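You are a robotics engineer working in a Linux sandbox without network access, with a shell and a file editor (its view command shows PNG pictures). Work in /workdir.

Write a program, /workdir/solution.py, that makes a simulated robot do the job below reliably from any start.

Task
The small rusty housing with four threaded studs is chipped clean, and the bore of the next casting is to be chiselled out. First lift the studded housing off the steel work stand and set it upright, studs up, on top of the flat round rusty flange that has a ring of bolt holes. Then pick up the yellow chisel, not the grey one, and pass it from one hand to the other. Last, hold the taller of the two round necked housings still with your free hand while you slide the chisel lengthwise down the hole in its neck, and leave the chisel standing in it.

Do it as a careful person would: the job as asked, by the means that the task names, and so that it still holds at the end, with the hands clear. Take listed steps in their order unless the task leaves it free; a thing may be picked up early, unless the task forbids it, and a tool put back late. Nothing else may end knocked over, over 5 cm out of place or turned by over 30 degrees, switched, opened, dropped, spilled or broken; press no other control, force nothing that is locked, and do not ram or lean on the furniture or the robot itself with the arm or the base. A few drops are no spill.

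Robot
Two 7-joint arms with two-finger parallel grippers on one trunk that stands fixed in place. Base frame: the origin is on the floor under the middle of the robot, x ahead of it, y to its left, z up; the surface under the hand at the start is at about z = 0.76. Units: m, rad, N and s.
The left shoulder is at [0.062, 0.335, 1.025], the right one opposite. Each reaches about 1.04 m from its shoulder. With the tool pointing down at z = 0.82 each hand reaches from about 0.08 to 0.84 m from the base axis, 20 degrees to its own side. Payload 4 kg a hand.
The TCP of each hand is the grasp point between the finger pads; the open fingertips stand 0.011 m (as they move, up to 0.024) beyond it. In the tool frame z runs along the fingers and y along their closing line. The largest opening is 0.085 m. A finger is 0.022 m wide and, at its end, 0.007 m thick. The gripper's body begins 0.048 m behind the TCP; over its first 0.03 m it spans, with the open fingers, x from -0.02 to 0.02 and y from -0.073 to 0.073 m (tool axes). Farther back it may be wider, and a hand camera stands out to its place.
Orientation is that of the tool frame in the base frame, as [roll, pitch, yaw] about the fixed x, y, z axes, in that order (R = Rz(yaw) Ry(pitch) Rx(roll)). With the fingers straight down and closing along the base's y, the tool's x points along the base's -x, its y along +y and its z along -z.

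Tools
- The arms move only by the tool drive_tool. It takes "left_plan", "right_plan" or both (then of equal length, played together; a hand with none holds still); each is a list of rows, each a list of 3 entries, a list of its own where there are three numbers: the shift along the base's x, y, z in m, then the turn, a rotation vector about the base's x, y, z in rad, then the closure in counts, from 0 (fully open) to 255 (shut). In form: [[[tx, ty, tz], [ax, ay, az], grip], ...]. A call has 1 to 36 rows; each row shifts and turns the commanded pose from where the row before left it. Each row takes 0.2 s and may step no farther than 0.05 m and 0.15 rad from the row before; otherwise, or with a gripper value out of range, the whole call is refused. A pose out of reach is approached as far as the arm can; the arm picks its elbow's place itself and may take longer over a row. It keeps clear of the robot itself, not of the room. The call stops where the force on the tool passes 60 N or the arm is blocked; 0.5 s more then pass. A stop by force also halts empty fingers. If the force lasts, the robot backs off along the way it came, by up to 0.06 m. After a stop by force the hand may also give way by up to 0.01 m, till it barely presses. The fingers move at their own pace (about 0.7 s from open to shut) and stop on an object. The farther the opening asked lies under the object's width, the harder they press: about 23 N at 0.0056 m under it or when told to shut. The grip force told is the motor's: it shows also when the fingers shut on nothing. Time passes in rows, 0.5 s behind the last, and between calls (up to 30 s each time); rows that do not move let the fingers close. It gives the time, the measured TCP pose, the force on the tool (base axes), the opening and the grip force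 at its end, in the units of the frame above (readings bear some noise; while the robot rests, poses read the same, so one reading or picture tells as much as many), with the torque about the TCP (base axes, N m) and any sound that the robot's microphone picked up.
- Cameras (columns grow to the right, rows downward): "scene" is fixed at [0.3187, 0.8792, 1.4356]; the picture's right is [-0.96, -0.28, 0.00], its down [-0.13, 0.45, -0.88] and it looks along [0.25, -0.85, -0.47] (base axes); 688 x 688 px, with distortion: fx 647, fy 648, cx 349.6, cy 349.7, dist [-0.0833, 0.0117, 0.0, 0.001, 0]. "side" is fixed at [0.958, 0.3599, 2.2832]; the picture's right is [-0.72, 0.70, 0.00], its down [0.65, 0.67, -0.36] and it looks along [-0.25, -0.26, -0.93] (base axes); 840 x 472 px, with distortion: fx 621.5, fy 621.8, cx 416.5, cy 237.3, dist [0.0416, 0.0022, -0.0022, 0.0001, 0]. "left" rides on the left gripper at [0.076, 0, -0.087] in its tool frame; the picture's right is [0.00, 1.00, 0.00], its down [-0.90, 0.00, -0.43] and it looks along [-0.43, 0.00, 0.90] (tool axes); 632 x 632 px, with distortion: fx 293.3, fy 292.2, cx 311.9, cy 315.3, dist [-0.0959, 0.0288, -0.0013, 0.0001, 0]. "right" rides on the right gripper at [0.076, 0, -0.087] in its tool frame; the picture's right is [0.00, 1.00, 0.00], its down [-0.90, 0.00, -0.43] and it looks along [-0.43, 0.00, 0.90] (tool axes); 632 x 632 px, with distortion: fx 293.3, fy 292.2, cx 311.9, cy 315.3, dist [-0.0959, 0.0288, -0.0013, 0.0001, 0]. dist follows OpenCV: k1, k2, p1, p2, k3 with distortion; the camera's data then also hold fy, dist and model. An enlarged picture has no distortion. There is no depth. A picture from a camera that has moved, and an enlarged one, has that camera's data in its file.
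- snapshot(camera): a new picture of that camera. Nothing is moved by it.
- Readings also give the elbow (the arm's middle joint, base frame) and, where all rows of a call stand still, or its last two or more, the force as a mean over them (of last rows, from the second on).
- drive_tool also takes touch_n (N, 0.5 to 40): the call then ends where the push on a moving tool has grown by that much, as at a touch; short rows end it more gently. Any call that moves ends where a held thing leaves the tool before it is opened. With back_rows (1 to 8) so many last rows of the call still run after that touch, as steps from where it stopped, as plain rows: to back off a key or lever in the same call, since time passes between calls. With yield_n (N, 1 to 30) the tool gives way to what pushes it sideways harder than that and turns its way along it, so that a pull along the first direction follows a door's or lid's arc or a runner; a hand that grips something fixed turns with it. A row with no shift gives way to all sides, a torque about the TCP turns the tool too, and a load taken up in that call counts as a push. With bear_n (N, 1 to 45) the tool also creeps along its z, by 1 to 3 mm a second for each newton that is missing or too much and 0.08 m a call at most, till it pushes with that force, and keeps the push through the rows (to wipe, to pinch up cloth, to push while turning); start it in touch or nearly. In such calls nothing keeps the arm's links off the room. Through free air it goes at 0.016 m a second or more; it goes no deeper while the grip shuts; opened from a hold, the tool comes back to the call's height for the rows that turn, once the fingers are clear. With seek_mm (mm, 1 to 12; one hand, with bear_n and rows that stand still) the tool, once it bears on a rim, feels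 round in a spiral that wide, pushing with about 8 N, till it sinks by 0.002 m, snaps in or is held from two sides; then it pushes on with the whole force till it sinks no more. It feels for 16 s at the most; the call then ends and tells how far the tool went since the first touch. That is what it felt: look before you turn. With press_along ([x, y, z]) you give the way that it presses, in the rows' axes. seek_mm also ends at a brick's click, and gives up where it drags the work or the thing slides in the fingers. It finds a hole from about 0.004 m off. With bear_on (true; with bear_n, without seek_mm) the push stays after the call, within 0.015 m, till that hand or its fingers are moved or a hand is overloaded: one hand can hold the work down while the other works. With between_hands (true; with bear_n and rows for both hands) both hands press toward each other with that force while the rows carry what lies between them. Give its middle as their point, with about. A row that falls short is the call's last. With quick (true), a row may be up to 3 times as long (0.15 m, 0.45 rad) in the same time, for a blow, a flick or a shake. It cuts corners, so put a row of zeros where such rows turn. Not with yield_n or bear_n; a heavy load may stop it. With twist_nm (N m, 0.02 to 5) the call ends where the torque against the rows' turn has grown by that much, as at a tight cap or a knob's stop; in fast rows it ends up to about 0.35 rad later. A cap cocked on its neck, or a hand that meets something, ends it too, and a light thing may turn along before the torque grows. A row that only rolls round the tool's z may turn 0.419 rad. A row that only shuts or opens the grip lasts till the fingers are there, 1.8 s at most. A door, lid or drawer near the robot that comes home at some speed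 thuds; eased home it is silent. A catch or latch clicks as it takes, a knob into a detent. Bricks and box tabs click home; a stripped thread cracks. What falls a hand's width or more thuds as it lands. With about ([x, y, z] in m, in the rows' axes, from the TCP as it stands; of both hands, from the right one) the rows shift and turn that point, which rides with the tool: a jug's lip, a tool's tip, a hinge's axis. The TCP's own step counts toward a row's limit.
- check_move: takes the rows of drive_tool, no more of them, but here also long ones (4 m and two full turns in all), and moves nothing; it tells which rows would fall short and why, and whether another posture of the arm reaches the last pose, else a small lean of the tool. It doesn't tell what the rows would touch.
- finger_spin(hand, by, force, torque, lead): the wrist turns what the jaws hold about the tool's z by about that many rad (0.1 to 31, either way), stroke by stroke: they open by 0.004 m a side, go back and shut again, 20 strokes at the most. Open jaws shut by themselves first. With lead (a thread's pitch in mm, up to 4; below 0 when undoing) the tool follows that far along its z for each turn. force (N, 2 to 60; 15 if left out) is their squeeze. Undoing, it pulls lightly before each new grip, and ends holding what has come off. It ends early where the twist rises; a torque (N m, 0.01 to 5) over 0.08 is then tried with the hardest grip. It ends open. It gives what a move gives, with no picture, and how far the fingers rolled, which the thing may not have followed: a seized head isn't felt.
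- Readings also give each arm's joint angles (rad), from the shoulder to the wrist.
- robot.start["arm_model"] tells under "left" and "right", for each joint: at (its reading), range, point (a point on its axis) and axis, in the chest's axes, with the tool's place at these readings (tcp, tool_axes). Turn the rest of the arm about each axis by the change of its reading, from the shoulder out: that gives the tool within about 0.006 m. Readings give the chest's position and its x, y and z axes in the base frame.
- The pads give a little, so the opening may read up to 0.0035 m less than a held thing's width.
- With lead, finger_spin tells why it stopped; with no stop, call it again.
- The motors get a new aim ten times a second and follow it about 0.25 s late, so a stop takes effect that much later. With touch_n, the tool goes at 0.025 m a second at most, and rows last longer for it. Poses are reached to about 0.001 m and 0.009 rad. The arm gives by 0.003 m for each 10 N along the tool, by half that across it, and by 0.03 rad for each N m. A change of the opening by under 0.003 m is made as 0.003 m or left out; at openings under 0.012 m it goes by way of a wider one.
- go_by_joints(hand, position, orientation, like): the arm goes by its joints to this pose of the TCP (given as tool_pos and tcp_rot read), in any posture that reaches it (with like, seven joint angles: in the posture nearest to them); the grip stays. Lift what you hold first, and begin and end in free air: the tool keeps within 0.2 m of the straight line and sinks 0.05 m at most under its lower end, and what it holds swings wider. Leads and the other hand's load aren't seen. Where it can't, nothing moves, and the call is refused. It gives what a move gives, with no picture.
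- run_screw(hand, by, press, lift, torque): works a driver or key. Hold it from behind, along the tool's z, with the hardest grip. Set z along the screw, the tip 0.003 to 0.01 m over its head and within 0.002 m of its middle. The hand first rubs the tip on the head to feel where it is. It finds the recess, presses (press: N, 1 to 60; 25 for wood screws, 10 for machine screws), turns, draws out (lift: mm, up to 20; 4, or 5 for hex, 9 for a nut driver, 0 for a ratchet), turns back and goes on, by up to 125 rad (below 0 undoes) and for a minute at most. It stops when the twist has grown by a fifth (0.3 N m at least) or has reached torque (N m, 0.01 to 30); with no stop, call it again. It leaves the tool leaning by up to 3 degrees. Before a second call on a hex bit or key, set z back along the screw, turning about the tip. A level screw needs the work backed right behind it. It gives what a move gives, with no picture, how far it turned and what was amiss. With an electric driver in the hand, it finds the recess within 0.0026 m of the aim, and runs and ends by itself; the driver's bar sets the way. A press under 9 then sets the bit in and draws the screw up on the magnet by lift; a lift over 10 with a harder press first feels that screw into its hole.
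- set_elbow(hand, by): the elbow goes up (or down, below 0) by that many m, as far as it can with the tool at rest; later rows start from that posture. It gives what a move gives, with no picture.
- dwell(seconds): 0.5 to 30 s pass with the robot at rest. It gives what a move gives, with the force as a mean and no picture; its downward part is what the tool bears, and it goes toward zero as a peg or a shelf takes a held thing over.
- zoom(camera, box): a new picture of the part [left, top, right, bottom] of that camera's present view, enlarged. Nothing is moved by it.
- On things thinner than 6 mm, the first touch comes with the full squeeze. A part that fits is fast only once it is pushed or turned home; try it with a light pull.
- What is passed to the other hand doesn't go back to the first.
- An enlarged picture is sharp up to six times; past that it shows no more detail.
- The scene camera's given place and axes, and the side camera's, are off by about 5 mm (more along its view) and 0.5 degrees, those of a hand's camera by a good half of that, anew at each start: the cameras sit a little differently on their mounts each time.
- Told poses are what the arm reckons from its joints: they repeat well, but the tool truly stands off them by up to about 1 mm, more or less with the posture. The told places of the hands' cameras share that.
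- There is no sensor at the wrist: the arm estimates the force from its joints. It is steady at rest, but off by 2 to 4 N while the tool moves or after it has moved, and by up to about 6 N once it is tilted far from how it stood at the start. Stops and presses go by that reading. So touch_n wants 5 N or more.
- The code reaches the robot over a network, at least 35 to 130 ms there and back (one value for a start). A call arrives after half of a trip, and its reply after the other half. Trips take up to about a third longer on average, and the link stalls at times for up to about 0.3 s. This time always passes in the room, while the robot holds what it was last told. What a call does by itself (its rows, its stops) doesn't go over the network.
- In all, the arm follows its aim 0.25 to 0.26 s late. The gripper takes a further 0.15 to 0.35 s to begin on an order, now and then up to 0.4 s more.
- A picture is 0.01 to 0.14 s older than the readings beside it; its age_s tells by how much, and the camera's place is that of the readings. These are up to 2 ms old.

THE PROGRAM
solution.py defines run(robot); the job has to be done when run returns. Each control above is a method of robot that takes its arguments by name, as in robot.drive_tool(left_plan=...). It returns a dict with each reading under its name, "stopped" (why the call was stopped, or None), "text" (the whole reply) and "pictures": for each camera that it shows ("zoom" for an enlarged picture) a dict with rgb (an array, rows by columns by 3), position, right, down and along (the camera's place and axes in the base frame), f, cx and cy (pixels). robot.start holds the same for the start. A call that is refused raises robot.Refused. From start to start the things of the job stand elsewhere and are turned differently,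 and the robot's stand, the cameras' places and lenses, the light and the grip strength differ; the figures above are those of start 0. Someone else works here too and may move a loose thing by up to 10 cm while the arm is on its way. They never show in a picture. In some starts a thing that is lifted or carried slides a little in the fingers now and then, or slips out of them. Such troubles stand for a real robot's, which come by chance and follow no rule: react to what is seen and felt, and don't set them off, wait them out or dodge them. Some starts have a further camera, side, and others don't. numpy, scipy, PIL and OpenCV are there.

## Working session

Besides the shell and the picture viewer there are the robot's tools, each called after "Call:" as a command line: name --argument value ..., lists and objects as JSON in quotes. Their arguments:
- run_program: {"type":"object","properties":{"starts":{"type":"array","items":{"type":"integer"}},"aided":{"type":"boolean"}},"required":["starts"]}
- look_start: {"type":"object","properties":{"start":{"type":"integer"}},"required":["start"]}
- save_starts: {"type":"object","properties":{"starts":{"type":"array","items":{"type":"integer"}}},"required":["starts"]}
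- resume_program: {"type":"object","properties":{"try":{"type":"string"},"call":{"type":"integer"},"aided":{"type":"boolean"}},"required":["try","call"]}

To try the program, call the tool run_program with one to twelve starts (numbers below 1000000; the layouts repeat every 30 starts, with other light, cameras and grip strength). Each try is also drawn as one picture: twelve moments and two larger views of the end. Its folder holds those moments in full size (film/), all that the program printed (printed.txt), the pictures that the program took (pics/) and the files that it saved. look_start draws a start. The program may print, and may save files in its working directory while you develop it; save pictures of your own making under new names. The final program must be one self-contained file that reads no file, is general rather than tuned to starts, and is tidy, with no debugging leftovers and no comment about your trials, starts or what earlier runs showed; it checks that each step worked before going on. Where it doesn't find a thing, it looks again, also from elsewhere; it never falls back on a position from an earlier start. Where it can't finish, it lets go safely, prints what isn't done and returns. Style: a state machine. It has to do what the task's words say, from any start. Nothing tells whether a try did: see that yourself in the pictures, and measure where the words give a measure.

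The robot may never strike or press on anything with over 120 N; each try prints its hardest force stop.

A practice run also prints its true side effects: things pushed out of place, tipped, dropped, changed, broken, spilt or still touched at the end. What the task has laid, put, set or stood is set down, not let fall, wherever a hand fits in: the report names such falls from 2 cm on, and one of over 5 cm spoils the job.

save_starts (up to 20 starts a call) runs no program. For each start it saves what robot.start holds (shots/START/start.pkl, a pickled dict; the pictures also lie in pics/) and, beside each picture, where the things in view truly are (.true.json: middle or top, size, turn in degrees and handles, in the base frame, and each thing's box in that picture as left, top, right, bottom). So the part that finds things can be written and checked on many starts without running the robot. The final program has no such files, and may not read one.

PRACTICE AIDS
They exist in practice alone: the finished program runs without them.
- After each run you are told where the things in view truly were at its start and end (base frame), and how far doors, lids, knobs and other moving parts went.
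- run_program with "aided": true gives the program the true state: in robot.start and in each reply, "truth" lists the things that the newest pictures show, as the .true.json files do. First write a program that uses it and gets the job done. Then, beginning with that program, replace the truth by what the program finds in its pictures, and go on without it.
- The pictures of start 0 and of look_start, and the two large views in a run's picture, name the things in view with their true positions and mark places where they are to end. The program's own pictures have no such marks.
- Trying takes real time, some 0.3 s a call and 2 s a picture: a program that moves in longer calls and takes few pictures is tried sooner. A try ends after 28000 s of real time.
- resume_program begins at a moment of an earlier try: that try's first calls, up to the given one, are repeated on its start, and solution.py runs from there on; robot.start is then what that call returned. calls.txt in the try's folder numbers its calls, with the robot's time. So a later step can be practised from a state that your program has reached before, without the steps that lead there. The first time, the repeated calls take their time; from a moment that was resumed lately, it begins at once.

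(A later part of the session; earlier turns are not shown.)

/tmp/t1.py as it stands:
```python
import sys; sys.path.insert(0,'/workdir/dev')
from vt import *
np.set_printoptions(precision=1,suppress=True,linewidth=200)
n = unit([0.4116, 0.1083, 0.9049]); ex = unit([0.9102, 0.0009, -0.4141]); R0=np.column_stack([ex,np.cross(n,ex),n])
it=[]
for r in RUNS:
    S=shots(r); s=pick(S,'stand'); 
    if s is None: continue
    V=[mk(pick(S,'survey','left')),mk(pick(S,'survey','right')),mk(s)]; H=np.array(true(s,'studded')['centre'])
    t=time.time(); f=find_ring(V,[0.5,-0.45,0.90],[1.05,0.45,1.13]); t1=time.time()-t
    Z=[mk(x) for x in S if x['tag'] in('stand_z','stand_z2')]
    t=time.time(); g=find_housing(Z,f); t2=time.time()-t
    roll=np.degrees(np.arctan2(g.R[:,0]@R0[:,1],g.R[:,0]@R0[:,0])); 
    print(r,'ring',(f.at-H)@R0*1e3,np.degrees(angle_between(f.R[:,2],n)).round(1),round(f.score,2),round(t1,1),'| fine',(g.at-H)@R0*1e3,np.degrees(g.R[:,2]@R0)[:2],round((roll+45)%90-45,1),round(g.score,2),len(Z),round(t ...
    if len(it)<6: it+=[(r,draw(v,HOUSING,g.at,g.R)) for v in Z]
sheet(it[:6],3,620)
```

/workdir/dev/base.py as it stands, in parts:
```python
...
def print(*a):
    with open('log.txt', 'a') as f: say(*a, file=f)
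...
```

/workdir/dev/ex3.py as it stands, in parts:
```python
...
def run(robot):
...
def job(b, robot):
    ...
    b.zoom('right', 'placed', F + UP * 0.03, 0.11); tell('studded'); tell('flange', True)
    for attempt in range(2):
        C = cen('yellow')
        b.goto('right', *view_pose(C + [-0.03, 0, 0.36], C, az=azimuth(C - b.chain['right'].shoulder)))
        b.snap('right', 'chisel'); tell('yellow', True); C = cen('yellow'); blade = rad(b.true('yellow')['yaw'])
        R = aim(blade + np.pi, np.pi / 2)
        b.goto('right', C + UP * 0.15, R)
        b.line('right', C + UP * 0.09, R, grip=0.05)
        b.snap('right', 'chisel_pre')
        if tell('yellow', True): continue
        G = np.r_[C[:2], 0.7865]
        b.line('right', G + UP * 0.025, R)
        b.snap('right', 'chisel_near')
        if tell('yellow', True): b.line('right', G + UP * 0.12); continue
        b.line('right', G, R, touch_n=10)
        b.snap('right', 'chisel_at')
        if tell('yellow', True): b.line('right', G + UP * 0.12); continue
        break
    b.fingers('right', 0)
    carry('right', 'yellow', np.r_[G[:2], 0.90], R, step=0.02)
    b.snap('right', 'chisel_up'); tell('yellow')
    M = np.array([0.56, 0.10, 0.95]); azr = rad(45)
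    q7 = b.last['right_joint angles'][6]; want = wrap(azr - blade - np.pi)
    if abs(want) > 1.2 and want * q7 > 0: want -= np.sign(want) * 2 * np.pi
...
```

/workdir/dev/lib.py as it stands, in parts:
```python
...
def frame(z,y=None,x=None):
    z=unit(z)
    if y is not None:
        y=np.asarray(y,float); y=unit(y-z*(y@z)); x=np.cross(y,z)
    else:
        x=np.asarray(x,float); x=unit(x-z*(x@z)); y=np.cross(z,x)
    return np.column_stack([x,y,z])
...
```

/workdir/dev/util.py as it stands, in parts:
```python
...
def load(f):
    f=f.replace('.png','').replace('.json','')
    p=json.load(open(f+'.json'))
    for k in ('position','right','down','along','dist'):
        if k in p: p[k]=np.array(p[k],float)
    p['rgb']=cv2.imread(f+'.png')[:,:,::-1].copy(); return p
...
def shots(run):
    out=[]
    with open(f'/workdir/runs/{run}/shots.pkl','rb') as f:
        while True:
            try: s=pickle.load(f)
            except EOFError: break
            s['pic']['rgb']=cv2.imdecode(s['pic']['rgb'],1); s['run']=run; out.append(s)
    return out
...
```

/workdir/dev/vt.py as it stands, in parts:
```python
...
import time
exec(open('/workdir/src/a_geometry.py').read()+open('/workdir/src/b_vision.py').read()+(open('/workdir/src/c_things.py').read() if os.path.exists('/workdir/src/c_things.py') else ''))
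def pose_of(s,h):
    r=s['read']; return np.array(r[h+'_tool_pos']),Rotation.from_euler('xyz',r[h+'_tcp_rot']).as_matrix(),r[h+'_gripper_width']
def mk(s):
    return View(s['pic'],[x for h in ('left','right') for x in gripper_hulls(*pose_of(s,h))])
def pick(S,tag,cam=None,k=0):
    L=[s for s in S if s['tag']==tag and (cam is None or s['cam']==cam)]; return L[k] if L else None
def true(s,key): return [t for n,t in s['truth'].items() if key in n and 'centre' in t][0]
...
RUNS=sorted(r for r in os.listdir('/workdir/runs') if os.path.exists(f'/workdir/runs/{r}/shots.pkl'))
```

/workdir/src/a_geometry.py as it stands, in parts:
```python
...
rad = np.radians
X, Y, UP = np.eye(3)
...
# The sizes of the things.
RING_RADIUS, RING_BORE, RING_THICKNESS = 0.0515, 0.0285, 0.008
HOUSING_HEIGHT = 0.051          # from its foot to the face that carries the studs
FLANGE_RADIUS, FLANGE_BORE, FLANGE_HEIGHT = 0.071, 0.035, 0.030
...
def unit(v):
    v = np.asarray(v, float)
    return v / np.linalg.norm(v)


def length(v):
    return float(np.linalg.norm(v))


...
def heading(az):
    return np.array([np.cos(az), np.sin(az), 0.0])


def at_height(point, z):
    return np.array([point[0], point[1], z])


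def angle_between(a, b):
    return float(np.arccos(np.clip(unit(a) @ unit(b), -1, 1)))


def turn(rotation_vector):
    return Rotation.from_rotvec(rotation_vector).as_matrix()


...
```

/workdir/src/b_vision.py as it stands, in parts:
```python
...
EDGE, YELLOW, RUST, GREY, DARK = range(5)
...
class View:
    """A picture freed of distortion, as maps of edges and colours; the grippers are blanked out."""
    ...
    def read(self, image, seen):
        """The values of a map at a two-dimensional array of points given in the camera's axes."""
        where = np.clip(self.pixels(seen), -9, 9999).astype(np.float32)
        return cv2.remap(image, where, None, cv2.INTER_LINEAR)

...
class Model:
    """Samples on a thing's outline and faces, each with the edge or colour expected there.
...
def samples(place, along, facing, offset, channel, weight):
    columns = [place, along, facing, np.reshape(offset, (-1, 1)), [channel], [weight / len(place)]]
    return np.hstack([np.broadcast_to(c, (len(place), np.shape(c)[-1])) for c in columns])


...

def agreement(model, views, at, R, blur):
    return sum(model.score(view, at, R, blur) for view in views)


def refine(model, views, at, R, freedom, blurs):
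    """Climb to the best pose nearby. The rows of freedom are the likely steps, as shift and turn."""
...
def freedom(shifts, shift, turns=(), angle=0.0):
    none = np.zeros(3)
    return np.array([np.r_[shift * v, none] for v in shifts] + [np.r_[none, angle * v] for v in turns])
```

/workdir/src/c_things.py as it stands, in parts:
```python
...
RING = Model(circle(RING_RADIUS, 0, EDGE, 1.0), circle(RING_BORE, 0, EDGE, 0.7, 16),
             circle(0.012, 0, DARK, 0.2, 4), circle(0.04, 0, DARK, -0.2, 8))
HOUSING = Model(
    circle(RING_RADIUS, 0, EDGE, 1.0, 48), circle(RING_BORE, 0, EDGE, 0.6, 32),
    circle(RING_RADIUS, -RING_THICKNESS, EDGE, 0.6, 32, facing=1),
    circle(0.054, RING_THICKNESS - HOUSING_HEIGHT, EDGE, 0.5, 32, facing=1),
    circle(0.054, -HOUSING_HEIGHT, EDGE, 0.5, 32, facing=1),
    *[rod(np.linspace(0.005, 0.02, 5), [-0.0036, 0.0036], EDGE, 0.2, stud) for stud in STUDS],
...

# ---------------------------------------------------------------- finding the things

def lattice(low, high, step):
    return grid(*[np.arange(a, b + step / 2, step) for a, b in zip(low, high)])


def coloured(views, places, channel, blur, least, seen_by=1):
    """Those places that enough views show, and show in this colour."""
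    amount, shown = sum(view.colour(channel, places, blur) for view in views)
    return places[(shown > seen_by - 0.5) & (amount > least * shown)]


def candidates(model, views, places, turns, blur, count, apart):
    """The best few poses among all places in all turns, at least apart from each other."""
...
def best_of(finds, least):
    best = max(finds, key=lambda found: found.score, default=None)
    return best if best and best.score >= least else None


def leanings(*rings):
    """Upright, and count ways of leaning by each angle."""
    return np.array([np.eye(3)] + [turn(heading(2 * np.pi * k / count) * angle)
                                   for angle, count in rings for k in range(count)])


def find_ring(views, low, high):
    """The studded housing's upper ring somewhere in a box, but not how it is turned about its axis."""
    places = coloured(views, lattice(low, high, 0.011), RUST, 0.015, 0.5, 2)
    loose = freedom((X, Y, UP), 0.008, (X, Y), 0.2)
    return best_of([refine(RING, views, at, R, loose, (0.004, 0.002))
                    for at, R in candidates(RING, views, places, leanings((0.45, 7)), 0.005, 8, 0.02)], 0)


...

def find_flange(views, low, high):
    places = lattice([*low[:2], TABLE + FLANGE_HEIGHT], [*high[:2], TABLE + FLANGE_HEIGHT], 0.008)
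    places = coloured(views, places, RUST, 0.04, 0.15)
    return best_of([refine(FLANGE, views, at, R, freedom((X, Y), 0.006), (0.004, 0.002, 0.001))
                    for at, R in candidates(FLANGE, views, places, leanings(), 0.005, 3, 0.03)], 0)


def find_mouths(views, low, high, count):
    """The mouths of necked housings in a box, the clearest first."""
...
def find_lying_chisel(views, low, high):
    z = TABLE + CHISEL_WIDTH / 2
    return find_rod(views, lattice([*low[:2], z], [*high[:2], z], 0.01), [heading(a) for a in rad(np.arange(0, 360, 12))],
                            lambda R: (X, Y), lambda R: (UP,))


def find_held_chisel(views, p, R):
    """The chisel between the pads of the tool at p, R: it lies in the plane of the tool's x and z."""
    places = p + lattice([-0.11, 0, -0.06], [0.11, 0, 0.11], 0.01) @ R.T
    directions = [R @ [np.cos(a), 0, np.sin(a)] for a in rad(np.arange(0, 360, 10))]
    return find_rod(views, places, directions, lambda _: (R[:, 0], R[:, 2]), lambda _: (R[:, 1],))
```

View /workdir/view/a.png

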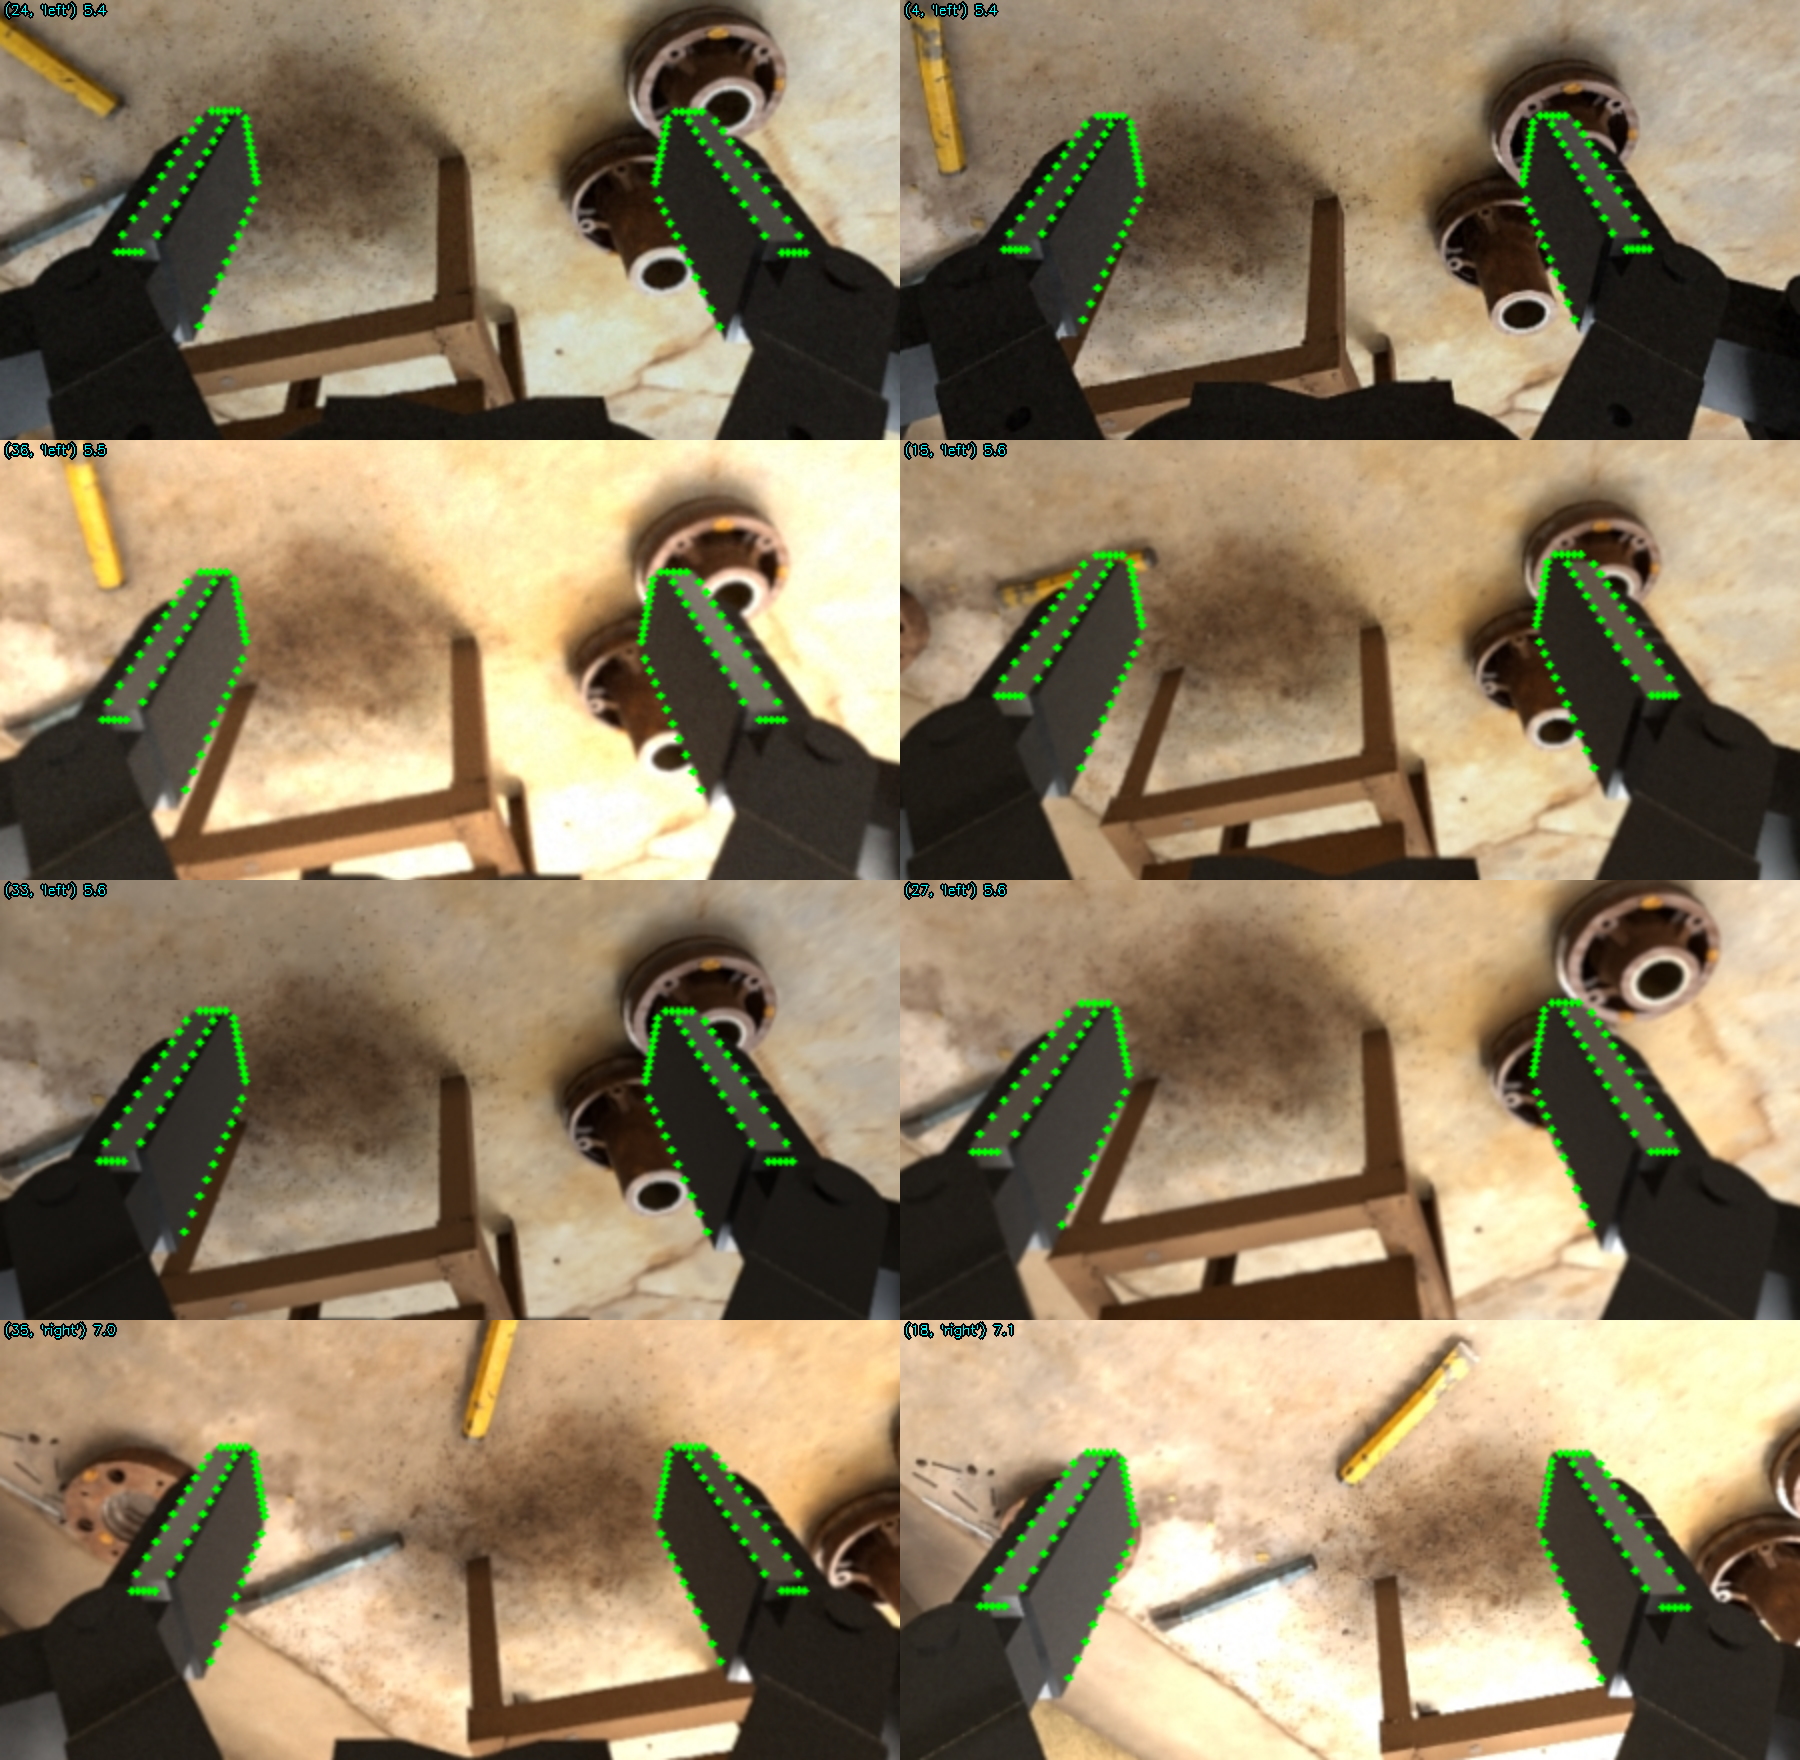

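```bash
cd /workdir && python3 - <<'E'
s=open('src/b_vision.py').read()
s=s.replace('''def agreement(''','''def edge(start, end, weight, count=10):
    return samples(np.linspace(start, end, count + 2)[1:-1], unit(np.subtract(end, start)), np.zeros(3), 0.0, EDGE, weight)


def agreement(''')
open('src/b_vision.py','w').write(s)
s=open('src/c_things.py').read()
s=s.replace('''

# ---------------------------------------------------------------- finding''','''

def pad_edges(side):
    """The edges of a fully open finger pad that its own camera sees, in the tool frame."""
    face, inner, outer = side * 0.043, side * 0.0457, side * 0.051
    top, bottom, root, tip = 0.0093, -0.0106, -0.026, 0.011
    return [edge([top, inner, root], [top, inner, tip], 1.0), edge([top, outer, root], [top, outer, tip], 0.8),
            edge([top, inner, root], [top, outer, root], 0.5, 5), edge([top, face, tip], [top, outer, tip], 0.5, 5),
            edge([bottom, face, root], [bottom, face, tip], 1.0), edge([top, face, tip], [bottom, face, tip], 0.6)]


PADS = Model(*pad_edges(-1), *pad_edges(1))


# ---------------------------------------------------------------- finding''')
s=s.replace('''def find_ring(''','''def mount_error(picture, p, R):
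    """How far a hand's camera sits off its told place, in the tool frame: the open pads show it."""
    views = [View(picture)]
    (at, _), = candidates(PADS, views, p + lattice([-0.009] * 3, [0.009] * 3, 0.001), R[None], 0.0005, 1, 1)
    pads = refine(PADS, views, at, R, freedom((X, Y, UP), 0.001), (0.0005, 0.0002))
    return (p - pads.at) @ R if pads.score > 4 else np.zeros(3)


def find_ring(''')
open('src/c_things.py','w').write(s)
s=open('dev/vt.py').read()
s=s.replace('''def mk(s):
    return View(s['pic'],''','''_M={}
def mount(run,h):
    i=int(run.split('start')[1])
    if (i,h) not in _M:
        st=pickle.load(open(f'/workdir/shots/{i}/start.pkl','rb'))
        _M[i,h]=mount_error(st['pictures'][h],np.array(st[h+'_tool_pos']),Rotation.from_euler('xyz',st[h+'_tcp_rot']).as_matrix())
    return _M[i,h]
def mk(s):
    pic=dict(s['pic'])
    if s['cam'] in ('left','right') and 'fixed' not in s: pic['position']=pic['position']+pose_of(s,s['cam'])[1]@mount(s['run'],s['cam'])
    return View(pic,''')
open('dev/vt.py','w').write(s)
E
python3 /tmp/t1.py
```

```text
005_start0 ring [-2.   1.3 14.5] 1.8 2.15 1.4 | fine [-3.3 -0.2 16. ] [-0.7 -0.1] 0.1 4.38 2 0.3
006_start1 ring [ 0.  -0.  16.1] 1.4 2.05 1.4 | fine [-0.4  0.4 14.9] [-1.1 -0.4] 0.3 3.77 2 0.4
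006_start15 ring [-4.7 -0.6 16.3] 1.0 2.08 1.8 | fine [-2.6  1.3 16.6] [-0.9 -0.6] 0.3 3.73 2 0.3
006_start18 ring [-3.5  1.3 15.4] 1.1 2.09 1.3 | fine [-1.9  1.8 16.2] [-0.8 -0.2] 0.1 3.97 2 0.3
006_start2 ring [ 3.2  2.3 14.3] 3.6 1.92 1.4 | fine [-1.3 -0.2 18.2] [-1.1 -0.3] -0.3 4.15 2 0.3
006_start20 ring [ 0.5 -0.2 17.5] 1.5 2.13 1.1 | fine [-0.9  0.1 17.6] [-0.8  0.1] -0.2 3.71 2 0.3
006_start3 ring [ 7.8  0.6 14.2] 3.6 1.86 1.3 | fine [ 0.3 -2.4 17.5] [-1.1  0. ] 0.5 3.76 2 0.3
006_start7 ring [ 0.2 -1.  17.1] 1.3 2.08 1.2 | fine [-1.7 -0.5 16.9] [-0.8 -0.3] 0.0 4.19 2 0.3
006_start9 ring [ 12.   -4.7 -96. ] 19.2 2.2 1.7 | fine [-19.2  10.4 -97.8] [35.1  9. ] -28.3 1.6 2 0.2
007_start10 ring [ 2.6  0.  15. ] 1.5 2.18 2.1 | fine [ 0.9 -0.1 16.5] [-1.4 -0.9] -0.6 3.35 2 0.3
007_start11 ring [-1.   1.6 15.3] 1.7 2.23 1.7 | fine [-2.9  0.8 16.8] [-1.2 -0.4] 0.2 3.84 2 0.3
007_start12 ring [-1.2  0.9 15. ] 1.4 2.13 1.1 | fine [-2.7  0.7 15.1] [-0.8 -0.4] -0.0 4.21 2 0.3
007_start13 ring [-0.7 -0.  18.3] 2.2 2.2 1.7 | fine [-2.8 -1.7 18.1] [-0.7  0.2] -0.0 4.09 2 0.3
007_start14 ring [-2.4 -1.2 17.8] 1.3 2.22 1.6 | fine [-2.3 -0.3 16.3] [-1.  -0.5] -0.1 3.77 2 0.3
007_start16 ring [-1.4  0.8 17.1] 2.0 2.23 2.1 | fine [-0.9  0.8 16.5] [-1.   0.1] -0.2 4.1 2 0.3
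007_start4 ring [ 4.9  0.9 14.9] 2.9 2.1 1.5 | fine [-0.8 -1.4 17. ] [-0.8 -0. ] -0.3 4.26 2 0.3
007_start5 ring [-1.  -0.1 16.2] 1.9 2.22 2.0 | fine [-1.1  0.4 15.3] [-0.8 -0. ] -0.1 3.76 2 0.3
007_start6 ring [ 0.   3.3 13.6] 2.1 1.98 1.7 | fine [-1.8  1.2 18. ] [-1.1  0. ] 0.3 3.89 2 0.3
007_start8 ring [-3.9 -0.1 16.3] 1.2 2.23 1.6 | fine [-1.4  1.5 15. ] [-0.9 -0.3] 0.2 3.59 2 0.3
```

```bash
cd /workdir && python3 - <<'E'
s=open('src/a_geometry.py').read()
s=s.replace("0.0515, 0.0285, 0.008","0.0515, 0.0285, 0.007").replace("HOUSING_HEIGHT = 0.051 ","HOUSING_HEIGHT = 0.0535")
open('src/a_geometry.py','w').write(s)
s=open('src/c_things.py').read()
a=s.index('def find_ring('); b=s.index('def find_flange(')
s=s[:a]+'''def fit_housing(views, at, R):
    """The whole pose of the studded housing, given its upper ring roughly."""
    ring = refine(RING, views, at, R, freedom((X, Y, UP), 0.008, (X, Y), 0.2), (0.004, 0.002))
    turns = ring.R @ turn(np.outer(rad(np.arange(0, 90, 3)), UP))
    (at, R), = candidates(HOUSING, views, ring.at[None], turns, 0.002, 1, 1)
    return refine(HOUSING, views, at, R, freedom((X, Y, UP), 0.003, (X, Y, UP), 0.06), (0.002, 0.001, 0.0005))


def find_housing(views, low, high, tries):
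    places = coloured(views, lattice(low, high, 0.01), RUST, 0.015, 0.4, 2)
    return [fit_housing(views, at, R) for at, R in candidates(RING, views, places, leanings((0.45, 8)), 0.004, tries, 0.025)]


'''+s[b:]
open('src/c_things.py','w').write(s)
E
cat > /tmp/t1.py <<'E'
import sys; sys.path.insert(0,'/workdir/dev')
from vt import *
np.set_printoptions(precision=1,suppress=True,linewidth=200)
n = unit([0.4116, 0.1083, 0.9049]); ex = unit([0.9102, 0.0009, -0.4141]); R0=np.column_stack([ex,np.cross(n,ex),n])
for r in RUNS:
    S=shots(r); s=pick(S,'stand'); 
    V=[mk(pick(S,'survey','left')),mk(pick(S,'survey','right')),mk(s)]; H=np.array(true(s,'studded')['centre'])
    t=time.time(); F=find_housing(V,[0.5,-0.45,0.90],[1.05,0.45,1.13],10); t1=time.time()-t
    good=[(i,round(f.score,2)) for i,f in enumerate(F) if length(f.at-H-0.0166*n)<0.008]; bad=max(f.score for f in F if length(f.at-H-0.0166*n)>0.008)
    f=best_of(F,0)
    Z=[mk(x) for x in S if x['tag'] in('stand_z','stand_z2')]
    g=fit_housing(Z,f.at,f.R)
    roll=np.degrees(np.arctan2(g.R[:,0]@R0[:,1],g.R[:,0]@R0[:,0])); 
    out=f"{r[4:]} {good[:2]} bad {bad:.2f} {t1:.0f}s | fine {(g.at-H)@R0*1e3} {np.degrees(g.R[:,2]@R0)[:2]} {(roll+45)%90-45:.1f} {g.score:.2f}"
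    s=pick(S,'pregrasp')
    if s:
        v=mk(s); h=refine(HOUSING,[v],g.at,g.R,freedom((X,Y,UP),0.004),(0.002,0.001,0.0005)); out+=f" | pre {(h.at-H)@R0*1e3} {h.score:.2f}"
    s=pick(S,'placed')
    if s:
        H=np.array(true(s,'studded')['centre']); h=fit_housing([mk(s)],np.array(true(s,'flange')['centre'])+UP*0.068,np.eye(3)); out+=f" | placed {(h.at-H)*1e3} {np.degrees(angle_between(h.R[:,2],UP)):.1f} {h.score:.2f}"
    print(out)
E
python3 /tmp/t1.py > /tmp/o1.txt &
cat > /tmp/t2.py <<'E'
import sys; sys.path.insert(0,'/workdir/dev')
from vt import *
np.set_printoptions(precision=1,suppress=True,linewidth=200)
for r in RUNS:
    S=shots(r); s=pick(S,'stand'); 
    V=[mk(pick(S,'survey','left')),mk(pick(S,'survey','right')),mk(s)]; F=np.array(true(s,'flange')['centre']); B=np.array(true(s,'tall bearing h')['centre'])
    t=time.time(); f=find_flange(V,[0.3,-0.65],[1.1,0.65]); out=f"{r[4:]} flange {(f.at-F)[:2]*1e3} {f.score:.2f} {time.time()-t:.1f}s"
    for tag in ('overflange','hover'):
        if pick(S,tag): f=find_flange([mk(pick(S,tag))],F-0.12,F+0.12); out+=f" {tag[:2]} {(f.at-F)[:2]*1e3} {f.score:.2f}" if f else ' none'
    t=time.time(); M=find_mouths(V,[0.3,-0.65,0.80],[1.1,0.65,0.93],3); out+=f" | {time.time()-t:.1f}s"
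    for m in M: out+=f" {((m.at-at_height(B,0.878))*1e3).round().astype(int)} {m.score:.1f}"
    for tag in ('neck','neck2'):
        if pick(S,tag): m=find_mouths([mk(pick(S,tag))],at_height(B-0.12,0.878),at_height(B+0.12,0.878),1)[0]; out+=f" {tag} {(m.at-B)[:2]*1e3} {m.score:.2f}"
    print(out)
E
python3 /tmp/t2.py; wait; cat /tmp/o1.txt
```

```text
start0 flange [0.  1.1] 1.84 0.7s ov [-1.2  1.6] 0.98 ho [95.  13.1] 0.22 | 0.8s [-2 -1  3] 5.6 [-139   48  -48] 5.4 [ 12   3 -48] 3.4 neck [-2.2  0.1] 2.74 neck2 [-1.8  0. ] 2.75
start1 flange [ 1.7 -1.3] 1.89 0.6s ov [-0.2  1. ] 1.09 ho [-11.   12.2] 0.27 | 0.9s [ 1 -2  0] 5.6 [-137   46  -51] 5.4 [-133   36    0] 3.3 neck [-1.4  0.4] 2.73 neck2 [-1.1  0.2] 2.72
start15 flange [0.6 3.3] 1.66 0.9s ov [-18.2  14. ] 0.55 ho [49.2 77.1] 0.28 | 0.8s [-3 -1  6] 5.4 [-140   46  -43] 5.3 [ 11   9 -49] 3.7 neck [0.7 2.2] 2.72 neck2 [1.7 2. ] 2.73
start18 flange [0.8 3.3] 1.91 0.6s ov [-16.3  13.8] 0.71 ho [-10.7  13.9] 0.26 | 0.8s [-141   48  -47] 5.7 [-2  1  3] 5.5 [ 18   3 -48] 3.5
start2 flange [ 2.9 -0.2] 1.77 0.6s ov [0.6 2.9] 1.00 ho [102.   31.3] 0.26 | 0.9s [0 2 2] 5.5 [-137   49  -47] 5.5 [ 13  -1 -47] 3.6 neck [0.3 1.5] 2.72 neck2 [0.2 0.8] 2.72
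start20 flange [ 5.1 -1.2] 1.75 0.6s ov [3.3 2.1] 0.93 ho [-6.8 12.3] 0.28 | 0.8s [4 1 1] 5.6 [-134   48  -49] 5.4 [ 18  10 -52] 3.5
start3 flange [ 4.2 -2. ] 1.86 0.6s ov [-4.5  1.1] 1.09 ho [97.2 30.9] 0.24 | 1.3s [ 3  4 -8] 5.7 [-138   53  -61] 5.6 [  7  46 -52] 3.7 neck [ 1.5 -1.1] 2.74 neck2 [ 1.1 -0.5] 2.68
start7 flange [ 1.2 -0.9] 1.82 0.7s ov [1.1 1.1] 1.26 ho [-10.9  13.9] 0.27 | 1.0s [1 0 2] 5.5 [-137   45  -47] 5.3 [ 20   9 -53] 3.5 neck [-0.1  1.1] 2.74 neck2 [-0.1  0.7] 2.73
start9 flange [ 4.4 -0.4] 1.56 0.7s ov [1.  3.1] 0.70 ho [ 38.8 100.8] 0.26 | 0.6s [-139   49  -49] 5.4 [-1  2  0] 5.4 [ 39  -1 -98] 3.9 neck [-0.6  0.7] 2.73 neck2 [-1.4 -0.2] 2.74
start10 flange [ 2.3 -1.4] 1.73 0.8s ov [0.4 0. ] 1.02 ho [44.1 75. ] 0.22 | 0.7s [ 2  2 -1] 5.4 [-138   48  -49] 5.2 [ 12  13 -62] 3.5
start11 flange [1.7 0.3] 1.89 0.7s ov [-1.5  2.7] 1.19 ho [42.3 77.2] 0.24 | 0.7s [-2  0  5] 5.6 [-140   46  -43] 5.5 [-140   46  -43] 5.5 neck [-1.4  1.1] 2.71 neck2 [-0.5  1.2] 2.44
start12 flange [-1.8  0.8] 1.97 0.6s ov [-1.1  2.7] 1.30 ho [99.  37.7] 0.18 | 1.0s [-1  1  2] 5.8 [-139   47  -46] 5.7 [ 12  13 -62] 3.4 neck [-3.   0.7] 2.68 neck2 [-2.6  0.2] 2.43
start13 flange [0.8 0.2] 1.80 0.6s ov [ 2.5 -0.6] 1.22 ho [36.3 99.7] 0.28 | 0.8s [ 1 -1  5] 6.0 [-137   45  -46] 5.6 [ 14   3 -59] 3.6
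start14 flange [ 0.7 -0.2] 2.09 0.6s ov [-0.7  2.1] 1.21 ho [46.  74.2] 0.21 | 0.8s [0 0 4] 5.7 [-138   48  -45] 5.6 [ 13  11 -55] 3.4 neck [-1.1  0.8] 2.68 neck2 [-1.  -0.5] 2.41
start16 flange [-90.6 819.8] 1.82 0.7s ov [0.4 1. ] 1.18 ho [36.4 84.5] 0.22 | 0.7s [0 0 0] 5.8 [-139   47  -51] 5.4 [ 11   4 -64] 3.8 neck [-1.4 -0.2] 2.67 neck2 [-1.6 -1. ] 2.48
start4 flange [-86.2 823. ] 1.83 0.7s ov [-0.5  0.6] 1.22 ho [43.1 75.8] 0.25 | 0.9s [ 2  3 -3] 5.7 [-138   50  -52] 5.6 [-20 -29 -86] 3.5 neck [ 0.3 -0. ] 2.69 neck2 [1.8 0.4] 2.48
start5 flange [-0.1 -0.9] 1.88 0.8s ov [-0.1  1. ] 1.18 ho [ 37.  101.8] 0.31 | 0.8s [ 0  2 -4] 5.6 [-139   50  -54] 5.3 [ 14  13 -63] 3.2 neck [-0.9  0.6] 2.63 neck2 [-0.2  1.3] 2.40
start6 flange [-93.7 819.7] 1.67 0.8s ov [-0.9  2.5] 1.01 ho [ 35.7 102.2] 0.31 | 0.9s [-2  1  4] 5.8 [-139   49  -47] 5.5 [-22 -33 -75] 3.7 neck [-0.9  2.5] 2.69 neck2 [-0.7  1.6] 2.42
start8 flange [0.6 2.1] 1.87 0.7s ov [-0.7  1.7] 1.17 ho [42.4 76.5] 0.23 | 0.8s [-2 -3  4] 5.6 [-138   44  -46] 5.3 [ 11   7 -56] 3.3 neck [-1.4  1.6] 2.71 neck2 [-1.2  1.5] 2.44
start0 [(0, 5.15), (3, 5.15)] bad 2.60 5s | fine [-3.3 -0.2 15.9] [-0.8 -0.3] 0.1 4.14 | pre [ 4.  -1.2 15.6] 1.93 | placed [-2.4  1.5 19.6] 0.3 1.91
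start1 [(0, 5.15)] bad 2.42 5s | fine [ 0.9  1.1 14.3] [-1.4 -0.8] 0.0 3.65 | pre [ 4.2 -0.2 16.9] 2.02 | placed [-2.2  0.4 19.1] 0.5 1.80
start15 [(0, 4.86), (2, 4.85)] bad 2.52 6s | fine [-2.1  1.6 16.4] [-1.1 -0.8] 0.1 3.53 | pre [ 1.8  0.5 15.9] 1.85 | placed [-2.3  3.1 20.5] 0.4 1.50
start18 [(0, 5.1), (1, 5.1)] bad 3.87 5s | fine [-2.   1.8 16.3] [-0.8 -0.3] 0.1 3.73 | pre [ 4.  -0.2 15.6] 2.08 | placed [-0.5  2.4 19.3] 0.6 1.89
start2 [(0, 4.06), (5, 4.06)] bad 2.60 5s | fine [-1.  -0.2 18.1] [-1.4 -0.3] -0.1 3.97 | pre [ 2.2  1.  17.8] 1.75 | placed [-1.   1.  20.9] 0.9 1.81
start20 [(0, 5.23), (7, 5.24)] bad 2.31 5s | fine [-0.4  0.1 17.3] [-1.2  0.2] -0.2 3.58 | pre [ 4.7  0.2 17.9] 1.71 | placed [ 0.1  0.7 20.3] 0.8 1.81
start3 [(0, 4.09), (4, 4.1)] bad 2.41 5s | fine [ 1.1 -2.2 17.2] [-1.5 -0.1] 0.5 3.66 | pre [ 2.7 -0.3 16.6] 1.74 | placed [-2.1 -1.1 21.1] 0.8 1.87
start7 [(1, 5.21)] bad 3.23 5s | fine [-1.5 -0.4 16.8] [-1.  -0.4] -0.1 3.94 | pre [ 5.4 -1.  17.1] 1.82 | placed [-1.1  0.5 19.8] 0.4 1.81
start9 [(0, 3.78), (3, 3.78)] bad 2.90 5s | fine [-2.4 -0.3 18.3] [-1.2 -0. ] 0.1 3.38 | pre [ 3.6  1.  17.4] 1.60 | placed [-1.2  1.4 21.2] 0.9 1.49
start10 [(0, 5.04), (1, 5.04)] bad 2.65 6s | fine [ 1.4  0.  16.3] [-1.6 -1. ] -0.5 3.30 | pre [ 3.  -1.1 19. ] 1.44 | placed [-0.2 -1.1 21.4] 0.7 1.49
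start11 [(0, 5.24), (3, 5.24)] bad 2.53 5s | fine [-1.2  1.7 15.7] [-1.6 -1. ] -0.2 3.68 | pre [ 1.6  0.3 16.7] 1.64 | placed [-1.1  0.6 22. ] 0.7 1.61
start12 [(0, 5.28), (3, 5.27)] bad 3.41 5s | fine [-2.3  0.8 15. ] [-1.1 -0.4] -0.0 4.03 | pre [ 1.6 -0.3 15.5] 1.67 | placed [-2.2  1.8 20.1] 0.4 1.92
start13 [(0, 5.61), (4, 5.61)] bad 2.93 6s | fine [-3.4 -1.9 18.3] [-0.6  0.3] 0.1 3.97 | pre [ 3.2 -1.3 18.8] 1.63 | placed [-1.  -1.2 19.8] 0.3 1.81
start14 [(0, 5.33), (3, 5.33)] bad 2.74 5s | fine [-1.8 -0.1 16.2] [-1.2 -0.6] -0.1 3.69 | pre [ 1.4  0.3 16.9] 1.86 | placed [-2.1 -0.3 21. ] 0.1 1.81
start16 [(0, 5.44), (7, 5.44)] bad 2.50 6s | fine [-0.3  0.9 16.2] [-1.3 -0. ] -0.2 3.92 | pre [ 3.9  0.8 16.5] 1.76 | placed [-1.5  0.9 20.1] 1.2 1.78
start4 [(0, 5.01), (3, 5.01)] bad 2.47 5s | fine [-0.8 -1.4 16.9] [-0.9  0.1] -0.2 4.07 | pre [ 3.6 -0.9 17.4] 1.52 | placed [-1.4 -0.2 20.3] 0.8 1.72
start5 [(0, 5.27), (3, 5.27)] bad 2.94 6s | fine [ 0.8  1.4 13.9] [-1.2 -0.9] -0.4 3.59 | pre [ 3.4 -0.2 16.1] 1.84 | placed [-0.9  0.6 20. ] 1.7 1.66
start6 [(0, 4.58), (2, 4.57)] bad 2.42 5s | fine [-1.8  1.1 18. ] [-1.2 -0. ] 0.2 3.66 | pre [ 3.4  1.1 16.4] 1.64 | placed [ 0.1  1.2 20.6] 1.0 1.62
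start8 [(0, 5.26), (4, 5.26)] bad 2.38 5s | fine [-0.   2.3 14. ] [-1.2 -0.8] -0.1 3.44 | pre [ 2.7  0.3 16.4] 1.50 | placed [-1.   1.4 19.6] 0.6 1.60
```

```bash
cd /workdir && cat > /tmp/t3.py <<'E'
import sys; sys.path.insert(0,'/workdir/dev')
from vt import *
np.set_printoptions(precision=0,suppress=True,linewidth=200)
def rep(F,C,d):
    if not F: return 'none'
    F=sorted(F,key=lambda f:-f.score); f=F[0]; e=(f.at-C)*1e3; al=e@d
    return f"{al:.0f},{length(e-al*d):.0f},{np.degrees(angle_between(f.R[:,2],d)):.0f}d {f.score:.1f}/{F[-1].score:.1f}"
mode=sys.argv[1]
for r in RUNS:
    S=shots(r); out=r[9:]; t0=time.time()
    if mode=='a':
      for tag,cam in (('survey','right'),('chisel',None),('chisel_pre',None),('chisel_near',None),('chisel_at',None)):
        s=pick(S,tag,cam)
        if s is None: continue
        t=true(s,'yellow'); C=np.array(t['centre']); d=heading(rad(t['yaw']))
        out+=f" | {tag[-3:]} "+rep(find_lying_chisel([mk(s)],[0.3,-0.65],[1.0,0.6]),C,d)
    else:
      for tag,cam,h in (('offer','left','right'),('passed',None,'left'),('neck',None,'left'),('neck2',None,'left'),('tip',None,'left')):
        s=pick(S,tag,cam)
        if s is None: continue
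        t=true(s,'yellow'); C=np.array(t['centre']); p,R,w=pose_of(s,h)
        if w<0.01: continue
        out+=f" | {tag} t{t['tilt']} "+rep(find_held_chisel([mk(s)],p,R),C,-UP)
    print(out,f'{time.time()-t0:.1f}s')
E
python3 /tmp/t3.py a > /tmp/o1.txt & python3 /tmp/t3.py b; wait; cat /tmp/o1.txt
```

```text
0 | offer t91 5,2,1d 0.9/0.7 | passed t90 0,1,179d 1.6/1.6 | neck t90 27,1,0d 1.9/1.8 | neck2 t90 none | tip t90 53,0,179d 0.3/0.3 1.4s
1 | offer t90 4,1,1d 0.8/0.7 | passed t90 -0,0,180d 1.8/1.7 | neck t90 26,0,0d 2.0/1.9 | neck2 t90 12,18,166d 0.3/0.2 | tip t90 9,2,178d 0.5/0.4 1.5s
15 | offer t90 -39,1,178d 0.8/0.8 | passed t90 1,2,180d 1.6/1.5 0.7s
18 | offer t84 44,6,174d 1.8/1.8 0.3s
2 | offer t90 8,3,1d 1.0/0.8 | passed t90 -0,1,180d 1.7/1.6 | neck t90 26,1,0d 2.0/1.9 | neck2 t90 none | tip t90 51,1,178d 0.3/0.3 1.3s
20 0.0s
3 | offer t89 10,13,5d 1.0/0.8 | passed t90 -1,2,180d 1.7/1.6 | neck t90 28,0,1d 1.8/1.8 | neck2 t90 none | tip t90 53,0,178d 0.3/0.2 1.4s
7 | offer t90 3,1,0d 1.0/0.8 | passed t90 1,1,180d 1.6/1.5 | neck t90 28,0,0d 1.9/1.8 | neck2 t90 48,0,179d 0.4/0.3 | tip t90 56,0,3d 0.4/0.4 1.6s
9 | offer t90 -24,2,2d 1.0/0.9 | passed t90 -1,1,180d 1.6/1.5 | neck t90 26,1,0d 1.9/1.8 | neck2 t90 none | tip t90 50,2,176d 0.2/0.2 1.4s
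10 0.0s
11 | offer t90 5,1,0d 1.2/0.9 | passed t90 0,1,180d 1.6/1.5 | neck t90 2,1,179d 1.9/1.9 | neck2 t90 4,5,177d 0.3/0.2 | tip t90 50,1,3d 0.3/0.3 1.6s
12 | offer t90 -2,1,1d 1.3/1.0 | passed t90 2,1,180d 1.8/1.6 | neck t90 2,2,179d 2.0/2.0 | neck2 t90 12,4,177d 0.3/0.3 | tip t90 52,1,1d 0.4/0.3 1.5s
13 0.0s
14 | offer t90 -4,1,1d 1.2/1.1 | passed t90 -0,1,180d 1.7/1.5 | neck t90 4,0,179d 2.0/2.0 | neck2 t90 24,36,146d 0.2/0.1 | tip t90 53,1,180d 0.3/0.3 1.5s
16 | offer t90 -2,2,1d 1.2/1.1 | passed t90 2,1,180d 1.4/1.4 | neck t90 2,1,180d 1.8/1.8 | neck2 t90 8,3,177d 0.4/0.3 | tip t90 9,2,178d 0.5/0.4 1.5s
4 | offer t90 -5,3,1d 1.3/1.1 | passed t90 0,1,180d 1.5/1.3 | neck t90 -0,2,180d 1.8/1.7 | neck2 t90 75,3,3d 0.2/0.2 | tip t90 53,2,178d 0.3/0.3 1.5s
5 | offer t90 -2,2,1d 1.2/0.9 | passed t90 1,1,180d 1.5/1.4 | neck t90 3,1,180d 1.9/1.9 | neck2 t90 21,5,173d 0.2/0.2 | tip t90 45,1,178d 0.3/0.3 1.4s
6 | offer t90 4,0,2d 1.0/0.9 | passed t90 1,1,180d 1.3/1.2 | neck t90 2,1,180d 1.7/1.7 | neck2 t90 69,2,7d 0.2/0.1 | tip t90 46,0,2d 0.2/0.2 1.5s
8 | offer t90 -3,1,2d 1.2/1.0 | passed t90 1,2,180d 1.6/1.4 | neck t90 4,1,179d 1.9/1.9 | neck2 t90 21,32,149d 0.2/0.2 | tip t90 47,2,1d 0.3/0.2 1.4s
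0 | vey -1,2,0d 2.3/2.2 | sel -2,1,0d 2.4/2.3 | pre -1,0,0d 2.6/2.4 0.8s
1 | vey -4,1,0d 2.6/2.4 | sel -1,1,0d 2.7/2.5 | pre -1,1,0d 2.6/2.3 0.8s
15 | vey -9,3,0d 2.0/1.9 | sel -4,1,0d 2.5/2.3 | pre -2,1,0d 2.7/2.4 0.8s
18 | vey 2,2,1d 2.2/2.0 | sel -1,1,1d 2.6/2.4 | pre -1,1,0d 2.7/2.4 0.8s
2 | vey -2,2,0d 2.3/2.1 | sel -5,0,0d 2.6/2.4 | pre -3,0,1d 2.7/2.4 0.8s
20 | vey -3,2,0d 2.1/2.0 | sel 1,3,0d 2.4/2.2 | pre -2,1,0d 2.5/2.3 0.8s
3 | vey -2,2,0d 2.5/2.2 | sel -0,1,0d 2.6/2.4 | pre -1,1,0d 2.5/2.2 0.8s
7 | vey 48,0,0d 1.7/1.7 | sel -1,1,0d 2.5/2.3 | pre -1,0,0d 2.7/2.4 0.8s
9 | vey 1,3,0d 2.1/2.0 | sel -3,2,0d 2.6/2.4 | pre -3,0,0d 2.6/2.4 0.8s
10 | vey -5,2,0d 2.1/2.0 | sel -5,1,0d 2.3/2.1 | pre -2,0,0d 2.4/2.1 | ear -2,0,0d 2.0/1.8 | _at -2,0,0d 1.8/1.6 1.2s
11 | vey -0,1,0d 2.3/2.1 | sel -1,0,0d 2.5/2.3 | pre -2,1,0d 2.6/2.3 | ear -2,1,0d 2.2/1.9 | _at -2,1,0d 2.1/1.9 1.2s
12 | vey 2,1,0d 2.2/2.1 | sel -2,2,0d 2.6/2.4 | pre -0,1,1d 2.6/2.4 | ear -1,0,1d 2.2/2.0 | _at -1,0,1d 2.1/2.0 1.5s
13 | vey 0,1,0d 1.8/1.7 | sel -0,0,1d 2.2/2.1 | pre -2,0,0d 2.3/2.1 | ear -1,0,0d 2.1/1.9 | _at -1,0,0d 2.1/1.9 1.2s
14 | vey 2,1,1d 2.3/2.2 | sel -2,1,1d 2.7/2.5 | pre -1,0,1d 2.7/2.5 | ear -1,1,1d 1.5/0.8 | _at -2,0,1d 2.4/2.2 1.2s
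16 | vey 2,0,0d 2.0/1.9 | sel -1,0,0d 2.5/2.4 | pre -2,0,0d 2.6/2.4 | ear -2,0,0d 2.3/2.1 | _at -2,0,0d 2.2/2.1 1.2s
4 | vey -0,0,0d 2.3/2.1 | sel -2,1,0d 2.5/2.4 | pre -2,1,0d 2.7/2.4 | ear -2,1,0d 2.3/2.1 | _at -2,1,0d 2.3/2.1 1.3s
5 | vey 1,1,0d 2.4/2.2 | sel -2,0,0d 2.7/2.5 | pre -1,1,0d 2.7/2.5 | ear -2,1,0d 2.4/2.2 | _at -2,1,0d 2.4/2.2 1.6s
6 | vey -3,3,1d 2.3/2.1 | sel -4,2,1d 2.6/2.4 | pre -2,1,0d 2.7/2.4 | ear 15,1,1d 2.0/1.9 | _at -1,1,0d 2.3/2.1 1.3s
8 | vey -3,2,1d 2.4/2.2 | sel -2,1,1d 2.7/2.4 | pre -1,1,0d 2.5/2.3 | ear -2,0,1d 2.1/1.9 | _at -2,0,0d 2.1/1.8 1.3s
```

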